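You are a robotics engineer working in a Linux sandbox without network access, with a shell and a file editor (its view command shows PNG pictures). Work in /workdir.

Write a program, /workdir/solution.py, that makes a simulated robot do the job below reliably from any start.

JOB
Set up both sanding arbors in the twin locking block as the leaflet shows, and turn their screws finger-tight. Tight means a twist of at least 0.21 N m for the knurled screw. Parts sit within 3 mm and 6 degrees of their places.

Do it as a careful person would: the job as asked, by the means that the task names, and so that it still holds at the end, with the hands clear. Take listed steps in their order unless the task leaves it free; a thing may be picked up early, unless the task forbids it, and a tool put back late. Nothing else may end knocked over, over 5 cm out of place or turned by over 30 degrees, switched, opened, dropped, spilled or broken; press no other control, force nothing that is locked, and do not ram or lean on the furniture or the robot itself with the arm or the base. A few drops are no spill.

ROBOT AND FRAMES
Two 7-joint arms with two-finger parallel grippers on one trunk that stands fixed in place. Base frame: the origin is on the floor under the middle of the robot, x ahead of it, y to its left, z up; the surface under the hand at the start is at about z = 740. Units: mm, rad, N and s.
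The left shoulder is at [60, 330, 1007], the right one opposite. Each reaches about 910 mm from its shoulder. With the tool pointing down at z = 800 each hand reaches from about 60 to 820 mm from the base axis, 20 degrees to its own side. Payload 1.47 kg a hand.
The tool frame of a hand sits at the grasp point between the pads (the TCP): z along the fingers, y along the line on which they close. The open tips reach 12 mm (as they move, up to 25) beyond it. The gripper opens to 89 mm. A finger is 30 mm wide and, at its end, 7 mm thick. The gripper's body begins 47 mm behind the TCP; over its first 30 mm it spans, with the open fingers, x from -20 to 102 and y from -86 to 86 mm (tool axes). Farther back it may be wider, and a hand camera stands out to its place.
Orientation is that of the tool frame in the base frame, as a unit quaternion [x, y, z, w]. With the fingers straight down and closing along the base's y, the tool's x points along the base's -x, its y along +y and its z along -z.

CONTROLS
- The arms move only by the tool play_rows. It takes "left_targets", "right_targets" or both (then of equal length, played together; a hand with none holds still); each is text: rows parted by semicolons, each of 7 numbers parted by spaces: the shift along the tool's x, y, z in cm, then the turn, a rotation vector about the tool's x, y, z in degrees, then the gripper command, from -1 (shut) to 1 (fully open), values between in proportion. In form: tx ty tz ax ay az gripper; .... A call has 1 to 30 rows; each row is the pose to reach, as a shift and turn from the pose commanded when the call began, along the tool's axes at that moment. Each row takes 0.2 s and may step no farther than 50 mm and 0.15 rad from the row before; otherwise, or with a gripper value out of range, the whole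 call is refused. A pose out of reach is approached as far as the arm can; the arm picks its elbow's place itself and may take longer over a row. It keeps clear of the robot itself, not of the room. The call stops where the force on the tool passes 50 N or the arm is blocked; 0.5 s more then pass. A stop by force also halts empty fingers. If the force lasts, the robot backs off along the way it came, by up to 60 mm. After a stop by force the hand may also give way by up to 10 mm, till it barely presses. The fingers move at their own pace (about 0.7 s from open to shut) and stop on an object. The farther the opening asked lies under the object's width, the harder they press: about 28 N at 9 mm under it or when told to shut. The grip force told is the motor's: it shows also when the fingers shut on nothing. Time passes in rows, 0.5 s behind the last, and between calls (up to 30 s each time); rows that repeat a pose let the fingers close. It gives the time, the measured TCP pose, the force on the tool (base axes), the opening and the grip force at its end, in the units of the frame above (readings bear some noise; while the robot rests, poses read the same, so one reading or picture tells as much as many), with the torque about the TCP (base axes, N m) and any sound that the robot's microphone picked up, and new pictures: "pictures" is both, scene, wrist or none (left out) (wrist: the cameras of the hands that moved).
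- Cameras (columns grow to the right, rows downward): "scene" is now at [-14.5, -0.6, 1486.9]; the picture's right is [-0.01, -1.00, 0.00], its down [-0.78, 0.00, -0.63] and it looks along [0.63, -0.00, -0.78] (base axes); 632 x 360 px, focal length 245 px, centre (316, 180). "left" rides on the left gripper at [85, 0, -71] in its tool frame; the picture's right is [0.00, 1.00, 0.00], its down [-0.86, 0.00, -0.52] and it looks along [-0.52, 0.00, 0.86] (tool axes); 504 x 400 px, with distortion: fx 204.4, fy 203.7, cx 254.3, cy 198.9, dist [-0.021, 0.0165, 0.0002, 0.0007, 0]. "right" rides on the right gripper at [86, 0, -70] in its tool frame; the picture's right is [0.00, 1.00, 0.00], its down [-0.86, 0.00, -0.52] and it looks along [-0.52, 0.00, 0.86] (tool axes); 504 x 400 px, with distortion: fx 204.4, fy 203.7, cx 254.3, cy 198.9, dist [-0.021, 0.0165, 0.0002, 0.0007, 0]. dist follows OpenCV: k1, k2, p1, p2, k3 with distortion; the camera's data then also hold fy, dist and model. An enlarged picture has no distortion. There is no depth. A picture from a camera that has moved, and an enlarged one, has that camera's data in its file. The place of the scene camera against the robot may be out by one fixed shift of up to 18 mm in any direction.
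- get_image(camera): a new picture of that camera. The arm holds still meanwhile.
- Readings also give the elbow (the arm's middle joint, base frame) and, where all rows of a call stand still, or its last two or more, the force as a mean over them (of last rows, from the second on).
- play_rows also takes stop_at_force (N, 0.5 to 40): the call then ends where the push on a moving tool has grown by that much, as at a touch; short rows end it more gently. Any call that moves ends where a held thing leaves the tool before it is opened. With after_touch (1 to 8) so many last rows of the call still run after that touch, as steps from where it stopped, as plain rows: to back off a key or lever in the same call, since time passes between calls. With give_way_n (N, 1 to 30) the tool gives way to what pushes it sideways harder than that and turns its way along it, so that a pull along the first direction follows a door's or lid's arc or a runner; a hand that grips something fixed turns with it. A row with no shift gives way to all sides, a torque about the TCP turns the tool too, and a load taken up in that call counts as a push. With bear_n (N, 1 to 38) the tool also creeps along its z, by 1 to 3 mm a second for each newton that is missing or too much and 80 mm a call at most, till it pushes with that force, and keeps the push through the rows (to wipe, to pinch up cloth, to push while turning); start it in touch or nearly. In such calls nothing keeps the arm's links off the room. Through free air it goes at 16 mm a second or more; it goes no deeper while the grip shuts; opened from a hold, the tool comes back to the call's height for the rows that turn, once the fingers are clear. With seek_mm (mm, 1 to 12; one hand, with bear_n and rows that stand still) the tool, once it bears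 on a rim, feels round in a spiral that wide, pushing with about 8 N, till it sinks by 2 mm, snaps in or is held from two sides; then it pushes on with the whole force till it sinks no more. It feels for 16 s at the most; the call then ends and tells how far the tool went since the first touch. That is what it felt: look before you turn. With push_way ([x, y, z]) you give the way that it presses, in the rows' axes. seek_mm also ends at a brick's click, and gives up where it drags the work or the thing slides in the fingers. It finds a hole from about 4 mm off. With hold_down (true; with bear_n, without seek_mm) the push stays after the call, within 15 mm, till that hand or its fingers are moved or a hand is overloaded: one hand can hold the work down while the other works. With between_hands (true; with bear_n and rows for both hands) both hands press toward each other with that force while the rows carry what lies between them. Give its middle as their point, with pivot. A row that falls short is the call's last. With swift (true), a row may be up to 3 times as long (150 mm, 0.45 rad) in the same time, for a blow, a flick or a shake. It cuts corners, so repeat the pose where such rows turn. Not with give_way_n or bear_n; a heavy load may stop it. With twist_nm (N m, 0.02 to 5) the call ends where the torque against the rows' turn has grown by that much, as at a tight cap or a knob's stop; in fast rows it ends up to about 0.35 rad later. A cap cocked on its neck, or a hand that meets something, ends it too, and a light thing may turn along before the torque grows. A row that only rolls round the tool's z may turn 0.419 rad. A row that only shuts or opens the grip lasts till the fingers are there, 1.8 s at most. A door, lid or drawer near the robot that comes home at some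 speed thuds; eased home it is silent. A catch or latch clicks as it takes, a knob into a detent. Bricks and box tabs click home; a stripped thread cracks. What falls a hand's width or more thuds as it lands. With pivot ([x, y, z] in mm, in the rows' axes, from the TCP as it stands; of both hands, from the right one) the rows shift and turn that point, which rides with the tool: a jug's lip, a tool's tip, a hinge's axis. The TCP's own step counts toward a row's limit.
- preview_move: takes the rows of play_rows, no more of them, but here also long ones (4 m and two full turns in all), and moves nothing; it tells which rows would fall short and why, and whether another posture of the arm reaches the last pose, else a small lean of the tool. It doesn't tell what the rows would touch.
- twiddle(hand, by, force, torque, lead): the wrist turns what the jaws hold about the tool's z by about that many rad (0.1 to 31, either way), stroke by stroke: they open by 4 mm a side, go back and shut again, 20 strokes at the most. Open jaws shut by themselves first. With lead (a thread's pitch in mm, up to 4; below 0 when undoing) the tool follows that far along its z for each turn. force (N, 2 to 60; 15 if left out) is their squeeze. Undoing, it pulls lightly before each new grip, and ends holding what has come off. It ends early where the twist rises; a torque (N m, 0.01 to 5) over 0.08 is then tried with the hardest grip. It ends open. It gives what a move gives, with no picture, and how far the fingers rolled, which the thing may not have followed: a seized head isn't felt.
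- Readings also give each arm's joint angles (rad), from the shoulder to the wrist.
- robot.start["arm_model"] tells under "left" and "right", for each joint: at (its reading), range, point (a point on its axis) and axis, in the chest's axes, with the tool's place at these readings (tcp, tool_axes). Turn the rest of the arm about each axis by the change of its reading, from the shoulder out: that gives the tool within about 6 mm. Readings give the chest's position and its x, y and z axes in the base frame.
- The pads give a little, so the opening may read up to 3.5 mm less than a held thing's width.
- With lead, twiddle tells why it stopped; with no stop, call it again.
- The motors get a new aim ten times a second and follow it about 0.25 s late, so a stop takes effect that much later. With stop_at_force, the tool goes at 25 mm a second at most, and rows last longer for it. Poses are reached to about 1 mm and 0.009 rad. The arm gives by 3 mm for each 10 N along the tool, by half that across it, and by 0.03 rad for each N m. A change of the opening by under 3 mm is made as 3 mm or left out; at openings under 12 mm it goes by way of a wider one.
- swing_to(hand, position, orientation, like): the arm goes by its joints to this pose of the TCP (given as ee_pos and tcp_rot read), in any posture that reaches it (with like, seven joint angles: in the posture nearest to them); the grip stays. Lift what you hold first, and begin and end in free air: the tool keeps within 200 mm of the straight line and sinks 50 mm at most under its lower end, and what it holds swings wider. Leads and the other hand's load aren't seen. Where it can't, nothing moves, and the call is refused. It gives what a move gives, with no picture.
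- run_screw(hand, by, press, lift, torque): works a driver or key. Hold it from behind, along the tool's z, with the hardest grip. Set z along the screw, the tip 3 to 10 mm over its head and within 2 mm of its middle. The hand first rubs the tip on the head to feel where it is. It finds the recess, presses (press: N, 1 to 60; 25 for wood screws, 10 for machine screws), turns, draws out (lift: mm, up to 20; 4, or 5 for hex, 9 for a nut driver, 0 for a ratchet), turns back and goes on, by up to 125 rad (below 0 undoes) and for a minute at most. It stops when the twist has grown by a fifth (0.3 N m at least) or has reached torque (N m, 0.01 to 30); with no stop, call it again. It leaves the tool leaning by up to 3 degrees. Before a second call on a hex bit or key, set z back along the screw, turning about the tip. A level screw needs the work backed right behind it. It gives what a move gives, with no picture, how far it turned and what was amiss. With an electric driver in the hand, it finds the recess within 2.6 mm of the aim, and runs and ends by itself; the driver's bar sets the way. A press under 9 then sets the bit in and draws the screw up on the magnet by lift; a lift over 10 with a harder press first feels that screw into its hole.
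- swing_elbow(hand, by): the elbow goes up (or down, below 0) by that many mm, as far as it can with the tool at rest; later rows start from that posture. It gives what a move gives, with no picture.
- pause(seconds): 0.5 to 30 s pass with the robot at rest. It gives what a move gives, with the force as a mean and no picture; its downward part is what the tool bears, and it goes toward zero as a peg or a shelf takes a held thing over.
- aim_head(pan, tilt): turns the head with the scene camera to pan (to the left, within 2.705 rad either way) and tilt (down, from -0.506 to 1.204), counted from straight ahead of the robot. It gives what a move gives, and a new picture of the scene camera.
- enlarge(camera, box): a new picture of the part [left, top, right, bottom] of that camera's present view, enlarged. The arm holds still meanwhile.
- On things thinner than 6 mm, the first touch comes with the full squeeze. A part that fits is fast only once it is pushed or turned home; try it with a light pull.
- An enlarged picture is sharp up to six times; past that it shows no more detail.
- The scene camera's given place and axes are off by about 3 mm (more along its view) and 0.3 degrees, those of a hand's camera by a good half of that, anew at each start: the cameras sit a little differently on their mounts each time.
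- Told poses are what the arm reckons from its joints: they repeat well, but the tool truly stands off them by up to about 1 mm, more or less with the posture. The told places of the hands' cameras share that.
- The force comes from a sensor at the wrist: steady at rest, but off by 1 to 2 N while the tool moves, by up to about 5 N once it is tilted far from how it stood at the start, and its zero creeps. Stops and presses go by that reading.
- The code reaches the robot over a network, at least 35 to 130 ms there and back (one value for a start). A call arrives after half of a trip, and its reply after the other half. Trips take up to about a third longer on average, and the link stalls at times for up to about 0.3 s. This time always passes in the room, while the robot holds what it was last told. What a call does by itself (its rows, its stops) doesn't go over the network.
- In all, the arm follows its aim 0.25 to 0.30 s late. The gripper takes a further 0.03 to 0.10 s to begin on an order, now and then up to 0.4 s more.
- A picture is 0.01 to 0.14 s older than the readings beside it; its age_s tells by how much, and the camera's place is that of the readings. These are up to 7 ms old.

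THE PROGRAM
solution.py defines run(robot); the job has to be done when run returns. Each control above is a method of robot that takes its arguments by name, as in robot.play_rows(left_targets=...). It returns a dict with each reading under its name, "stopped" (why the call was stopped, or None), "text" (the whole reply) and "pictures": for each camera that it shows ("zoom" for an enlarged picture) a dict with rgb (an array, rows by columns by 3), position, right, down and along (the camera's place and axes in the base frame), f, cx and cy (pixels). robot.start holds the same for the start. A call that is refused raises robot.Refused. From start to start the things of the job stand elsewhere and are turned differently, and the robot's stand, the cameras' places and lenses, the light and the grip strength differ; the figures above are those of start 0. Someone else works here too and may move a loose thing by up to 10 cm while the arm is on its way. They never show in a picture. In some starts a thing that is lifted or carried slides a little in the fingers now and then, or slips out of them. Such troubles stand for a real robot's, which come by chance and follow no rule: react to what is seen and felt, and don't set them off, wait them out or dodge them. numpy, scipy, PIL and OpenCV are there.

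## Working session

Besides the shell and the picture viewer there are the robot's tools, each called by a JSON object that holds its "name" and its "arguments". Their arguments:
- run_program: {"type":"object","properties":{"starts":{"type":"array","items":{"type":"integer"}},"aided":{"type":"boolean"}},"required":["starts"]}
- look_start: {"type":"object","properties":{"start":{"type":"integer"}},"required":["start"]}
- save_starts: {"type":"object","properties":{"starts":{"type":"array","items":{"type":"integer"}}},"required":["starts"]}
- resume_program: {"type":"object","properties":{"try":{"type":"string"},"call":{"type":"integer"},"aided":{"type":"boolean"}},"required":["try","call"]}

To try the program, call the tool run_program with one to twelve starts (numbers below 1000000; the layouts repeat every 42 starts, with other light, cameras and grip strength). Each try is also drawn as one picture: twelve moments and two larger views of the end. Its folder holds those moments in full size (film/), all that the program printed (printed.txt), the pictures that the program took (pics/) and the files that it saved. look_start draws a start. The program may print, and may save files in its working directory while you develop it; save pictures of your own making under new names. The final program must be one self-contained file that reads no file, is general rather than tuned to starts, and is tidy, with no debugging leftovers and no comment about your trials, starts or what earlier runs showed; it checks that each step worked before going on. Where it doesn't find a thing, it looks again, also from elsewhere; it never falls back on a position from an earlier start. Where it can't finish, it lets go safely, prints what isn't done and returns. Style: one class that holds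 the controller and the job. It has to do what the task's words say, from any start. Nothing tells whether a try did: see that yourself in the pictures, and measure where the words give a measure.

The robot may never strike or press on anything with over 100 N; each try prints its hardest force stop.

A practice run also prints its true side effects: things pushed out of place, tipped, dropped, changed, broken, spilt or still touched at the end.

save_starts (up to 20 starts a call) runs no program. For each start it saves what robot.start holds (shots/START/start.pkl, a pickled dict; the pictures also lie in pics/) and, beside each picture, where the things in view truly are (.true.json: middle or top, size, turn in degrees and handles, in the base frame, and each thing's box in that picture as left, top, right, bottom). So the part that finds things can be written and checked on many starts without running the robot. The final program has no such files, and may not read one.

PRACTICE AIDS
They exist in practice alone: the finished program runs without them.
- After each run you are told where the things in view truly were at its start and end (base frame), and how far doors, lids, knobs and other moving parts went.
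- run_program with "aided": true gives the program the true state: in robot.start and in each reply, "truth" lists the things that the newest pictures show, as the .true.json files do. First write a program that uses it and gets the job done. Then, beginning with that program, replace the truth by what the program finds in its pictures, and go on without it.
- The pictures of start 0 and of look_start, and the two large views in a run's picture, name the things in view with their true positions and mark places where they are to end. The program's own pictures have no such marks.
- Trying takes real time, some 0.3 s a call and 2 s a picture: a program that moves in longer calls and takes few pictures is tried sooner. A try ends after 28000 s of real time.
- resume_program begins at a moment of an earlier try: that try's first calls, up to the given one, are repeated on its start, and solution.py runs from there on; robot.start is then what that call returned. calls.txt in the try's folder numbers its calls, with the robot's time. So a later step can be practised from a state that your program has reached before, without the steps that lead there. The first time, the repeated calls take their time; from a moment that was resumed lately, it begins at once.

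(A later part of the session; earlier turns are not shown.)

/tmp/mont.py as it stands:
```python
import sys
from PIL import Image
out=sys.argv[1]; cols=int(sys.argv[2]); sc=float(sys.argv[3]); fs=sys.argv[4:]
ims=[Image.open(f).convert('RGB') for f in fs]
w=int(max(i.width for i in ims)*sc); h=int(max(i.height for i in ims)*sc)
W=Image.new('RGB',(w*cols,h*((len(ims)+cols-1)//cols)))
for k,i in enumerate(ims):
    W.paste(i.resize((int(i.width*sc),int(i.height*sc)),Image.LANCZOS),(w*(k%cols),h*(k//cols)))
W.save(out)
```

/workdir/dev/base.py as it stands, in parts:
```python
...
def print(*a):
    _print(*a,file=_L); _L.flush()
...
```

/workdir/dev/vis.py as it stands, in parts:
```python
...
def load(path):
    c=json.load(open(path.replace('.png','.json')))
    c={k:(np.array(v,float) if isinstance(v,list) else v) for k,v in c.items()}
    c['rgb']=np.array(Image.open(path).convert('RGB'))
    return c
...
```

```bash
cd /workdir && cut -c1-260 runs/009_start4/log.txt | head -60; echo; cut -c1-260 runs/009_start9/log.txt | head -90
```

```text
[2]   . l [520.2, 200.3, 1100.5] yaw 0 F [0.0, 0.0, 0.2] Tz 0.0 w 88.9   
[2]   . newkey stopped None
[2]   . newkey text clock: 2.2
left_ee_pos: [520.2, 200.3, 1100.5]
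left_tcp_rot: [-0.001, 1.0, 0.0, 
[2]   . newkey clock 2.2
[2]   . newkey left_ee_pos [520.2, 200.3, 1100.5]
[2]   . newkey left_tcp_rot [-0.001, 1.0, 0.0, 0.0]
[2]   . newkey left_ft_force [0.0, 0.0, 0.2]
[2]   . newkey left_torque [0.01, -0.01, 0.0]
[2]   . newkey left_grip_width 88.9
[2]   . newkey left_gripper_force 0.1
[2]   . newkey left_joint angles [0.941, 0.007, -0.668, 1.653, 0.005, 1.484, -2.868]
[2]   . newkey left_elbow [112.1, 314.0, 1299.9]
[2]   . newkey right_ee_pos [416.7, -201.3, 1033.7]
[2]   . newkey right_tcp_rot [0.0, 1.0, 0.0, 0.0]
[2]   . newkey right_ft_force [0.0, -0.1, 0.0]
[2]   . newkey right_torque [0.01, 0.0, 0.0]
[2]   . newkey right_grip_width 88.9
[2]   . newkey right_gripper_force 0.0
[2]   . newkey right_joint angles [1.395, -0.555, -0.836, 2.168, -0.408, 1.384, -2.421]
[2]   . newkey right_elbow [76.9, -458.9, 1275.1]
[2]   . newkey left joints allow a turn about the tool's z of [0.175, -5.934]
[2]   . newkey chest position [-0.1, 0.0, 1007.0]
[2]   . newkey chest axes [[1.0, 0.0, 0.0], [0.0, 1.0, 0.0], [0.0, 0.0, 1.0]]
[2]   . newkey head pan, tilt [0.049, 0.918]
[2]   . newkey pictures {}
[2]   . pic 1 left
[4]   . r [520.1, -200.1, 1100.9] yaw 0 F [0.1, 0.2, 0.0] Tz 0.01 w 88.9   
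[4]   . newkey right joints allow a turn about the tool's z of [6.283, -0.873]
[4]   . pic 2 right
[4] stock [('arbor', [496.0, 245.0], 0.97), ('arbor', [585.0, 263.0], 0.97), ('bearing', [434.0, 145.0], 0.99), ('silver ring', [435.0, 36.0], 0.99), ('washer', [510.0, 106.0], 0.99), ('silver ring', [415.0, -34.0], 0.99), ('washer', [495.0, -14.0], 0.98), ('s
[4] stock [('red drum', [440.0, -320.0], 0.99), ('blue drum', [427.0, -178.0], 0.99), ('green drum', [573.0, -325.0], 0.97), ('silver ring', [498.0, -158.0], 0.99), ('silver ring', [420.0, -34.0], 0.99), ('silver ring', [440.0, 37.0], 0.99), ('washer', [500.0,
[4] === STEP B arbor
[11]   . r [359.5, -400.2, 1080.0] yaw 0 F [0.0, 0.7, -0.2] Tz 0.01 w 88.9   
[13]   . l [597.3, -76.8, 1012.1] yaw -0 F [0.1, -0.1, -0.1] Tz -0.01 w 88.9   
[13]   . newkey left hand out of reach, approached as far as the arm can row 11 (row 11: the arm is stretched; short by 9.0 mm and 0.0 rad)
[15]   . l [597.7, -76.8, 1011.3] yaw -0 F [0.2, 0.0, -0.2] Tz 0.01 w 88.9   
[15]   . l [597.8, -78.0, 1010.2] yaw -0 F [0.1, 0.3, -0.2] Tz 0.01 w 88.9   
[15] SETBACK Setback('the left hand did not get where it was sent')
[15] === STEP B arbor
[16]   . l [597.9, -78.0, 1010.1] yaw -0 F [0.3, 0.2, -0.2] Tz 0.01 w 88.9   
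[17]   . l [598.0, -77.9, 1010.2] yaw -0 F [0.2, 0.1, -0.2] Tz 0.01 w 88.9   
[18]   . l [597.8, -79.0, 1009.0] yaw -0 F [0.4, 0.2, -0.1] Tz 0.01 w 88.9   
[18] SETBACK Setback('the left hand did not get where it was sent')
[18] === STEP B arbor
[19]   . l [597.9, -78.9, 1009.1] yaw -0 F [0.4, 0.2, -0.1] Tz 0.01 w 88.9   
[20]   . l [597.7, -80.0, 1008.8] yaw -0 F [0.3, 0.3, -0.1] Tz 0.0 w 88.9   
[21]   . l [597.9, -79.7, 1008.2] yaw 0 F [0.5, 0.3, -0.2] Tz 0.01 w 88.9   
[21] SETBACK Setback('the left hand did not get where it was sent')
[21] === STEP B arbor
[22]   . l [597.9, -79.7, 1008.3] yaw 0 F [0.6, 0.3, -0.2] Tz 0.01 w 88.9   
[23]   . l [597.9, -79.7, 1008.3] yaw 0 F [0.5, 0.2, -0.2] Tz 0.0 w 88.9   
[23]   . l [596.9, -80.0, 1008.2] yaw 0 F [0.5, 0.1, -0.6] Tz 0.0 w 88.9   
[23] SETBACK Setback('the left hand did not get where it was sent')
[23] === STEP B arbor
[24]   . l [596.9, -80.0, 1008.2] yaw 0 F [0.5, 0.0, -0.5] Tz 0.0 w 88.9   
[25]   . l [597.2, -80.2, 1008.2] yaw 0 F [0.1, 0.1, 0.2] Tz 0.0 w 88.9   
[26]   . l [597.1, -80.3, 1008.1] yaw 0 F [0.3, 0.1, 0.3] Tz 0.0 w 88.9   
[26] SETBACK Setback('the left hand did not get where it was sent')

[2]   . l [520.2, 200.1, 1100.0] yaw -0 F [0.2, 0.2, -0.1] Tz -0.01 w 88.8   
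[2]   . newkey stopped None
[2]   . newkey text clock: 2.0
left_ee_pos: [520.2, 200.1, 1100.0]
left_tcp_rot: [0.0, 1.0, 0.0, 0.0
[2]   . newkey clock 2.0
[2]   . newkey left_ee_pos [520.2, 200.1, 1100.0]
[2]   . newkey left_tcp_rot [0.0, 1.0, 0.0, 0.0]
[2]   . newkey left_ft_force [0.2, 0.2, -0.1]
[2]   . newkey left_torque [-0.02, 0.03, -0.01]
[2]   . newkey left_grip_width 88.8
[2]   . newkey left_gripper_force 0.1
[2]   . newkey left_joint angles [0.635, 0.007, -0.363, 1.653, 0.002, 1.484, -2.868]
[2]   . newkey left_elbow [111.9, 315.1, 1300.0]
[2]   . newkey right_ee_pos [428.3, -175.4, 1058.9]
[2]   . newkey right_tcp_rot [0.0, 1.0, -0.001, 0.001]
[2]   . newkey right_ft_force [0.1, 0.1, 0.0]
[2]   . newkey right_torque [-0.02, 0.02, 0.01]
[2]   . newkey right_grip_width 88.8
[2]   . newkey right_gripper_force 0.2
[2]   . newkey right_joint angles [1.463, -0.461, -0.859, 2.044, -0.349, 1.421, -2.429]
[2]   . newkey right_elbow [88.9, -432.9, 1285.1]
[2]   . newkey left joints allow a turn about the tool's z of [0.175, -5.76]
[2]   . newkey chest position [0.2, 0.0, 1007.0]
[2]   . newkey chest axes [[1.0, 0.0, 0.0], [0.0, 1.0, 0.0], [0.0, 0.0, 1.0]]
[2]   . newkey head pan, tilt [0.068, 0.911]
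[2]   . newkey pictures {}
[2]   . pic 1 left
[3]   . r [520.3, -200.1, 1100.2] yaw 0 F [0.2, -0.4, 0.0] Tz 0.01 w 88.8   
[3]   . newkey right joints allow a turn about the tool's z of [6.283, -0.873]
[3]   . pic 2 right
[3] stock [('arbor', [501.0, 275.0], 0.99), ('arbor', [589.0, 254.0], 0.97), ('bearing', [447.0, 148.0], 0.99), ('silver ring', [451.0, 48.0], 0.99), ('washer', [519.0, 110.0], 0.99), ('washer', [485.0, -17.0], 0.98), ('black ring', [491.0, -82.0], 0.77)]
[3] stock [('red drum', [420.0, -301.0], 0.99), ('blue drum', [443.0, -212.0], 0.99), ('green drum', [540.0, -319.0], 0.99), ('silver ring', [404.0, -64.0], 0.99), ('silver ring', [450.0, 46.0], 0.99), ('silver ring', [571.0, -199.0], 0.98), ('washer', [484.0,
[3] === STEP B arbor
[10]   . r [359.6, -400.4, 1079.9] yaw 0 F [0.0, 0.0, 0.1] Tz 0.01 w 88.8   
[14]   . l [595.8, -83.8, 1010.0] yaw -0 F [0.6, -0.3, -1.3] Tz 0.0 w 88.8   
[15]   . l [595.6, -83.0, 1009.5] yaw -0 F [0.1, 0.2, 0.2] Tz -0.01 w 88.8   
[15]   . pic 3 left
[15] locate [598.03 -83.88 828.  ] -> (array([598.45, -82.18, 828.  ]), array([-0.,  0.,  1.]), 0.8854166666666666) [0.9]
[18]   . l [476.6, 274.5, 1011.6] yaw -0 F [-0.2, -0.2, 0.1] Tz 0.0 w 50.0   
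[19]   . l [475.5, 274.9, 970.6] yaw -0 F [0.0, 0.1, -0.5] Tz -0.01 w 50.0   
[19]   . pic 4 left
[19] locate [501.  275.2 921. ] -> (array([502.11, 274.33, 921.04]), array([ 0., -0.,  1.]), 0.8854166666666666) [0.87, 0.87, 0.85]
[19] flats -14.09 6.62
[20]   . l [475.6, 275.3, 1011.1] yaw -0 F [0.1, 0.1, -0.3] Tz 0.0 w 50.0   
[21]   . l [478.3, 280.0, 1011.0] yaw -14 F [0.1, -0.1, -0.1] Tz 0.0 w 50.0   
[22]   . l [478.6, 279.9, 971.2] yaw -14 F [-0.2, 0.1, 0.2] Tz 0.0 w 50.0   
[22]   . pic 5 left
[22] locate [502.11 274.33 921.04] -> (array([501.87, 274.39, 920.93]), array([ 0., -0.,  1.]), 0.8958333333333334) [0.82, 0.82, 0.8]
[22] flats -13.9 11.03
[23]   . l [477.8, 279.6, 1009.6] yaw -14 F [0.1, 0.1, -0.1] Tz 0.0 w 50.0   
[24]   . l [502.7, 274.8, 1010.7] yaw 0 F [0.3, -0.2, 0.3] Tz 0.0 w 50.0   
[25]   . l [501.7, 275.2, 960.9] yaw 0 F [0.1, 0.1, -0.2] Tz -0.01 w 50.0   
[29]   . l [501.6, 274.7, 894.5] yaw 0 F [-0.2, -0.3, 0.0] Tz 0.0 w 50.0 {'stop_at_force': 8}  
[30]   . l [501.6, 274.5, 894.5] yaw 0 F [0.1, -1.5, 0.2] Tz -0.01 w 21.6   
[30]   . newkey left_mean force [0.03, -0.82, 0.17]
[30]   . newkey right_mean force [0.23, 0.09, -0.06]
[33]   . l [502.1, 274.9, 1014.9] yaw 0 F [0.0, 0.2, -6.2] Tz 0.0 w 21.6   
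[38]   . l [595.9, -76.8, 1017.2] yaw 14 F [-0.4, -0.1, -6.2] Tz 0.0 w 21.6   
[38]   . newkey left hand out of reach, approached as far as the arm can row 13 (row 13: the arm is stretched; short by 6.0 mm and 0.0 rad)
[39]   . l [596.3, -76.7, 1015.2] yaw 14 F [-0.1, 0.1, -6.2] Tz -0.01 w 21.6   
[41]   . l [596.6, -78.4, 1014.3] yaw 14 F [0.0, 0.2, -6.0] Tz -0.01 w 21.6   
[41] SETBACK Setback('the left hand did not get where it was sent')
[41] === STEP B arbor
[42]   . l [596.3, -80.0, 1009.8] yaw 0 F [0.1, 0.3, -6.2] Tz -0.01 w 21.6   
[43]   . l [596.2, -80.1, 1009.6] yaw 0 F [0.1, 0.3, -6.1] Tz -0.01 w 21.6   
[44]   . l [597.0, -81.4, 1009.6] yaw -0 F [-0.1, 0.1, -5.9] Tz 0.0 w 21.6   
[44]   . pic 6 left
[44] locate [598.45 -82.18 828.  ] -> (array([598.42, -82.49, 828.  ]), array([-0.,  0.,  1.]), 0.8399619249006113) [0.77]
[47]   . l [564.4, 253.1, 1010.2] yaw -0 F [0.0, -0.1, 0.1] Tz -0.01 w 50.4   thud
[47]   . newkey heard thud
[47] SOUND heard: thud
[48]   . l [564.4, 253.2, 971.8] yaw 0 F [0.0, 0.2, 0.1] Tz 0.01 w 50.4   
[48]   . pic 7 left
[48] locate [589.  253.6 921. ] -> (array([589.08, 252.9 , 920.13]), array([0., 0., 1.]), 0.8838891927152872) [0.91, 0.9, 0.9]
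[48] flats 11.16 6.14
[49]   . l [565.0, 253.5, 1009.8] yaw 0 F [0.2, 0.2, -0.3] Tz -0.02 w 50.4   
[50]   . l [564.8, 248.0, 1010.2] yaw 11 F [-0.2, 0.3, 0.0] Tz 0.0 w 50.4   
[51]   . l [564.6, 248.0, 969.8] yaw 11 F [0.1, 0.6, 0.2] Tz -0.01 w 50.4   
[51]   . pic 8 left
[51] locate [589.08 252.9  920.13] -> (array([589.24, 253.11, 921.09]), array([-0., -0.,  1.]), 0.8907293261339267) [0.9, 0.9, 0.89]
[51] flats 10.48 5.99
[52]   . l [589.8, 252.8, 962.0] yaw 10 F [0.1, 0.3, 0.4] Tz 0.0 w 50.4   
[56]   . l [589.4, 252.8, 895.1] yaw 10 F [0.1, 0.6, 0.0] Tz 0.0 w 50.4 {'stop_at_force': 8}  
[58]   . l [589.5, 252.7, 895.2] yaw 10 F [0.2, 0.2, 0.0] Tz 0.0 w 22.1   
[60]   . l [589.1, 253.2, 1014.9] yaw 10 F [0.0, -0.2, -6.3] Tz -0.01 w 22.1   
[63]   . l [594.9, -70.6, 1011.7] yaw 1 F [-0.7, 6.5, -3.5] Tz -0.02 w 22.1   
[64]   . l [595.2, -72.3, 1011.5] yaw 0 F [-0.3, 8.5, -4.7] Tz -0.04 w 22.5   
[65]   . l [595.4, -73.1, 1011.6] yaw 0 F [0.0, 9.1, -4.7] Tz -0.05 w 22.5   
[65] SETBACK Setback('the left hand did not get where it was sent')
```

```bash
cd /workdir && python3 - <<'E'
import pickle,numpy as np,json,glob
np.set_printoptions(precision=3,suppress=True)
s=pickle.load(open('shots/4/start.pkl','rb'))
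m=s['arm_model']
for h in ('left','right'):
    for k,v in m[h].items():
        if isinstance(v,list) and isinstance(v[0],dict):
            for j in v: print(j)
        else: print(k,v)
print([k for k in m if k not in ('left','right')])
for st in range(20):
    T={}
    for f in glob.glob(f'shots/{st}/pics/*.true.json'):
        d=json.load(open(f))
        d=d if isinstance(d,list) else d.get('things',d)
        for t in d:
            c=t.get('centre') or t.get('middle') or t.get('top')
            T[(t['name'],round(c[0]),round(c[1]))]=c
    s=pickle.load(open(f'shots/{st}/start.pkl','rb'))
    print(st,s['chest position'],' '.join(f"{k[0].split()[0][:4]}{k[0].split()[-1][:3]}({k[1]},{k[2]})" for k in sorted(T)))
E
```

```text
at [1.06517, -0.40492, -0.38956, 2.07188, -0.15132, 1.44793, -2.41763]
range [[-3.05433, 3.05433], [-2.02458, 2.05949], [-3.05433, 3.05433], [-0.05236, 3.15905], [-3.05433, 3.05433], [-1.65806, 3.10669], [-3.05433, 3.05433]]
point [[60.0, 330.0, 0.0], [60.0, 330.0, 0.0], [4.1, 431.0, 269.3], [43.2, 401.6, 288.4], [312.8, 179.2, 322.7], [312.8, 179.2, 322.7], [369.9, 128.9, 225.7]]
axis [[0.0, 0.0, -1.0], [0.8749, 0.4844, 0.0], [0.1908, -0.3446, -0.9192], [0.6402, 0.7535, -0.1496], [-0.7443, 0.6566, 0.122], [0.6616, 0.7499, -0.0001], [-0.0004, 0.0004, 1.0]]
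slides [False, False, False, False, False, False, False]
tcp [369.9, 128.9, 75.9]
tool_axes [[-1.0, -0.0011, -0.0004], [-0.0011, 1.0, -0.0004], [0.0004, -0.0004, -1.0]]
at [1.39487, -0.55501, -0.83531, 2.16822, -0.40911, 1.38405, -2.42077]
range [[-3.05433, 3.05433], [-2.02458, 2.05949], [-3.05433, 3.05433], [-0.05236, 3.15905], [-3.05433, 3.05433], [-1.65806, 3.10669], [-3.05433, 3.05433]]
point [[60.0, -330.0, 0.0], [60.0, -330.0, 0.0], [33.0, -482.0, 249.0], [76.5, -459.4, 267.6], [359.6, -251.6, 273.8], [359.6, -251.6, 273.8], [416.6, -201.4, 176.8]]
axis [[0.0, 0.0, 1.0], [-0.9846, 0.175, 0.0], [-0.0922, -0.5189, 0.8499], [-0.5503, 0.7379, 0.3908], [0.738, 0.6488, -0.1857], [-0.6603, 0.751, -0.0001], [0.0, -0.0001, -1.0]]
slides [False, False, False, False, False, False, False]
tcp [416.6, -201.4, 27.0]
tool_axes [[-1.0, -0.0003, 0.0], [-0.0003, 1.0, -0.0001], [0.0, -0.0001, -1.0]]
[]
0 [0.0, -0.2, 1006.9] arbosta(609,285) blacrin(509,-66) bluedru(434,-205) cupwas(500,94) cupwas(549,155) greedru(528,-259) guidbea(426,178) knurscr(620,-276) knurscr(644,-221) longarb(568,267) longarb(651,303) reddru(441,-310) scratra(518,473) silvrin(425,-71) silvrin(466,24) silvrin(481,-137)
1 [-0.1, -0.0, 1007.0] arbosta(530,246) blacrin(483,-79) bluedru(434,-170) cupwas(488,-20) cupwas(512,71) greedru(518,-312) guidbea(441,145) knurscr(605,-259) knurscr(629,-205) longarb(485,242) longarb(575,250) reddru(422,-283) scratra(518,473) silvrin(410,-31) silvrin(423,-97) silvrin(559,155)
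2 [0.1, -0.0, 1007.0] arbosta(480,247) blacrin(510,-71) bluedru(428,-221) cupwas(485,34) cupwas(520,127) greedru(545,-281) guidbea(436,104) knurscr(623,-313) knurscr(625,-253) longarb(436,242) longarb(525,252) reddru(446,-325) scresta(624,-283) silvrin(418,22) silvrin(419,-117) silvrin(494,-143)
3 [-0.1, -0.1, 1007.2] arbosta(515,240) blacrin(500,-76) bluedru(424,-138) cupwas(498,31) cupwas(619,155) greedru(541,-285) guidbea(443,109) knurscr(630,-257) knurscr(642,-198) longarb(470,241) longarb(560,239) reddru(448,-292) scresta(636,-227) silvrin(402,-70) silvrin(409,30) silvrin(543,-190)
4 [-0.1, 0.0, 1007.0] arbosta(543,254) blacrin(491,-82) bluedru(424,-178) cupwas(498,-12) cupwas(512,106) greedru(571,-324) guidbea(437,145) knurscr(593,-249) knurscr(593,-189) longarb(499,245) longarb(587,263) reddru(438,-320) scresta(593,-219) silvrin(418,-33) silvrin(437,37) silvrin(496,-158)
5 [-0.1, -0.1, 1006.8] arbosta(484,275) blacrin(499,-58) bluedru(434,-190) cupwas(482,0) cupwas(510,89) greedru(522,-217) guidbea(521,169) knurscr(631,-266) knurscr(649,-323) longarb(441,265) longarb(528,285) reddru(433,-316) scresta(640,-295) silvrin(410,-57) silvrin(425,22) silvrin(438,-115)
6 [-0.1, -0.1, 1007.1] arbosta(520,270) blacrin(489,-64) bluedru(432,-209) cupwas(490,78) cupwas(509,-7) greedru(527,-235) guidbea(426,148) knurscr(614,-211) knurscr(618,-271) longarb(480,250) longarb(560,290) reddru(509,-342) scresta(616,-241) silvrin(418,36) silvrin(428,-79) silvrin(494,-136)
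7 [-0.1, 0.1, 1007.0] arbosta(535,272) blacrin(499,-53) bluedru(448,-216) cupwas(486,23) cupwas(530,159) greedru(521,-315) guidbea(444,127) knurscr(613,-228) knurscr(631,-285) longarb(495,251) longarb(575,292) reddru(423,-319) scresta(622,-256) silvrin(420,15) silvrin(476,-115) silvrin(534,-203)
8 [0.1, -0.0, 1007.2] arbosta(554,294) blacrin(498,-58) bluedru(431,-168) cupwas(508,10) cupwas(554,156) greedru(546,-215) guidbea(441,130) knurscr(628,-256) knurscr(642,-198) longarb(511,310) longarb(596,279) reddru(423,-299) scresta(635,-227) silvrin(417,-21) silvrin(437,49) silvrin(506,-120)
9 [0.2, 0.0, 1007.0] arbosta(544,263) blacrin(489,-82) bluedru(443,-210) cupwas(485,-17) cupwas(518,110) greedru(540,-318) guidbea(447,148) knurscr(696,-336) knurscr(702,-276) longarb(501,274) longarb(588,252) reddru(420,-300) scratra(518,473) silvrin(404,-63) silvrin(450,48) silvrin(571,-198)
10 [0.1, -0.1, 1007.0] arbosta(610,293) blacrin(493,-75) bluedru(420,-192) cupwas(508,29) cupwas(547,165) greedru(527,-222) guidbea(443,107) knurscr(619,-311) knurscr(636,-253) longarb(565,288) longarb(655,297) reddru(443,-295) scratra(518,473) silvrin(412,-101) silvrin(435,13) silvrin(499,-134)
11 [-0.0, -0.2, 1007.0] arbosta(523,259) blacrin(502,-42) bluedru(412,-170) cupwas(509,18) cupwas(510,84) greedru(544,-302) guidbea(449,120) knurscr(640,-198) knurscr(674,-247) longarb(487,287) longarb(558,232) reddru(428,-317) scratra(518,473) silvrin(418,-51) silvrin(432,43) silvrin(500,-148)
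12 [0.0, -0.1, 1007.0] arbosta(545,274) blacrin(497,-42) bluedru(428,-172) cupwas(512,91) cupwas(514,20) greedru(559,-229) guidbea(476,165) knurscr(671,-286) knurscr(707,-334) longarb(501,264) longarb(589,284) reddru(416,-296) silvrin(416,63) silvrin(437,-102) silvrin(439,-28)
13 [0.0, 0.2, 1007.0] arbosta(555,296) blacrin(514,-40) bluedru(422,-181) cupwas(490,39) cupwas(608,152) greedru(612,-211) guidbea(442,106) knurscr(610,-284) knurscr(613,-343) longarb(513,280) longarb(597,312) reddru(449,-290) scresta(611,-314) silvrin(425,33) silvrin(442,-87) silvrin(507,-112)
14 [0.2, 0.0, 1007.1] arbosta(551,255) blacrin(506,-63) bluedru(439,-233) cupwas(515,18) cupwas(580,172) greedru(550,-212) guidbea(452,159) knurscr(659,-327) knurscr(683,-272) longarb(506,253) longarb(595,256) reddru(428,-325) scratra(518,473) silvrin(439,-11) silvrin(439,57) silvrin(471,-147)
15 [-0.0, 0.1, 1007.1] arbosta(585,237) blacrin(517,-38) bluedru(425,-185) cupwas(507,32) cupwas(545,145) greedru(532,-301) guidbea(409,142) knurscr(631,-249) knurscr(662,-300) longarb(540,241) longarb(630,233) reddru(432,-305) scresta(647,-275) silvrin(417,-19) silvrin(482,99) silvrin(504,-111)
16 [0.1, -0.1, 1006.8] arbosta(529,258) blacrin(503,-70) bluedru(433,-222) cupwas(505,-5) cupwas(568,155) greedru(517,-239) guidbea(424,131) knurscr(621,-283) knurscr(656,-332) longarb(486,271) longarb(572,246) reddru(429,-315) scresta(638,-308) silvrin(413,13) silvrin(455,-131) silvrin(495,123)
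17 [0.1, 0.2, 1007.0] arbolea(787,-17) arbosta(587,257) blacrin(503,-52) bluedru(435,-124) cupwas(504,5) cupwas(516,112) greedru(534,-297) guidbea(441,191) knurscr(635,-265) knurscr(671,-313) longarb(542,257) longarb(632,258) reddru(422,-285) silvrin(418,38) silvrin(504,-190) silvrin(514,-118)
18 [0.1, -0.1, 1007.1] arbosta(542,221) blacrin(569,-138) bluedru(482,-245) cupwas(553,-67) cupwas(605,106) greedru(588,-263) guidbea(495,86) knurscr(711,-278) knurscr(715,-338) longarb(498,213) longarb(587,228) reddru(524,-389) scratra(568,423) silvrin(467,-10) silvrin(499,-167) silvrin(558,5)
19 [0.0, -0.0, 1006.8] arbolea(787,-17) arbosta(546,294) blacrin(505,-41) bluedru(432,-126) cupwas(506,80) cupwas(514,19) greedru(527,-267) guidbea(436,148) knurscr(665,-273) knurscr(689,-329) longarb(502,301) longarb(590,286) reddru(416,-292) silvrin(431,-44) silvrin(444,27) silvrin(506,-149)
```

```bash
cd /workdir && sed -n '/def flats_yaw/,/def look_at_arbor/p' dev/main.py
python3 /tmp/mont.py /tmp/m.png 3 0.6 runs/009_start9/pics/*zoom.png; ls runs/009_start9/pics | head -30
```

```text
    def flats_yaw(self, view, top):
        """The direction in which the flats of an arbor's flanges face, and how clearly they show."""
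        toward = np.degrees(np.arctan2(*(view["eye"] - top)[1::-1]))
        yaws, along = toward + np.arange(-75, 75.1, 1.0), np.linspace(-9.5, 9.5, 20)
        normals = np.stack([np.cos(np.radians(yaws)), np.sin(np.radians(yaws)), 0 * yaws], 1)
        tangents = np.cross(UP, normals)
        pixel = self.pixel_size(view, top - 90 * UP)
        offsets = 21.0 + np.arange(-2.5, 2.5, pixel / 2)
        scores = np.zeros(len(yaws))
        for depth in (86.0, 89.0, 98.0, 101.0):
            points = (top - depth * UP + normals[:, None, None] * offsets[:, None]
                      + tangents[:, None, None] * along[:, None, None])
            values = self.sample(view, points.reshape(-1, len(offsets), 3))[0].reshape(len(yaws), len(along), -1, 3)
            slope = gaussian_filter1d(values, 2.0, axis=2, order=1)
            ends = [np.linalg.norm(piece.mean(1), axis=2) for piece in np.split(slope, 4, axis=1)]
            scores += (np.minimum(np.linalg.norm(slope.mean(1), axis=2), 1.5 * np.min(ends, 0)) ** 2).sum(1)
        scores = gaussian_filter1d(scores, 1.5)
        best = int(np.argmax(scores))
        rival = scores[np.abs(yaws - yaws[best]) > 15].max()
        return (yaws[best] + 90) % 180 - 90, float(scores[best] / rival)

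    def look_at_arbor(self, hand, top, yaw, reach):
000_left.json
000_left.png
000_right.json
000_right.png
000_scene.json
000_scene.png
002_zoom.json
002_zoom.png
004_zoom.json
004_zoom.png
009_zoom.json
009_zoom.png
013_zoom.json
013_zoom.png
017_zoom.json
017_zoom.png
034_zoom.json
034_zoom.png
037_zoom.json
037_zoom.png
042_zoom.json
042_zoom.png
053_zoom.json
053_zoom.png
055_zoom.json
055_zoom.png
058_zoom.json
058_zoom.png
060_zoom.json
060_zoom.png
```

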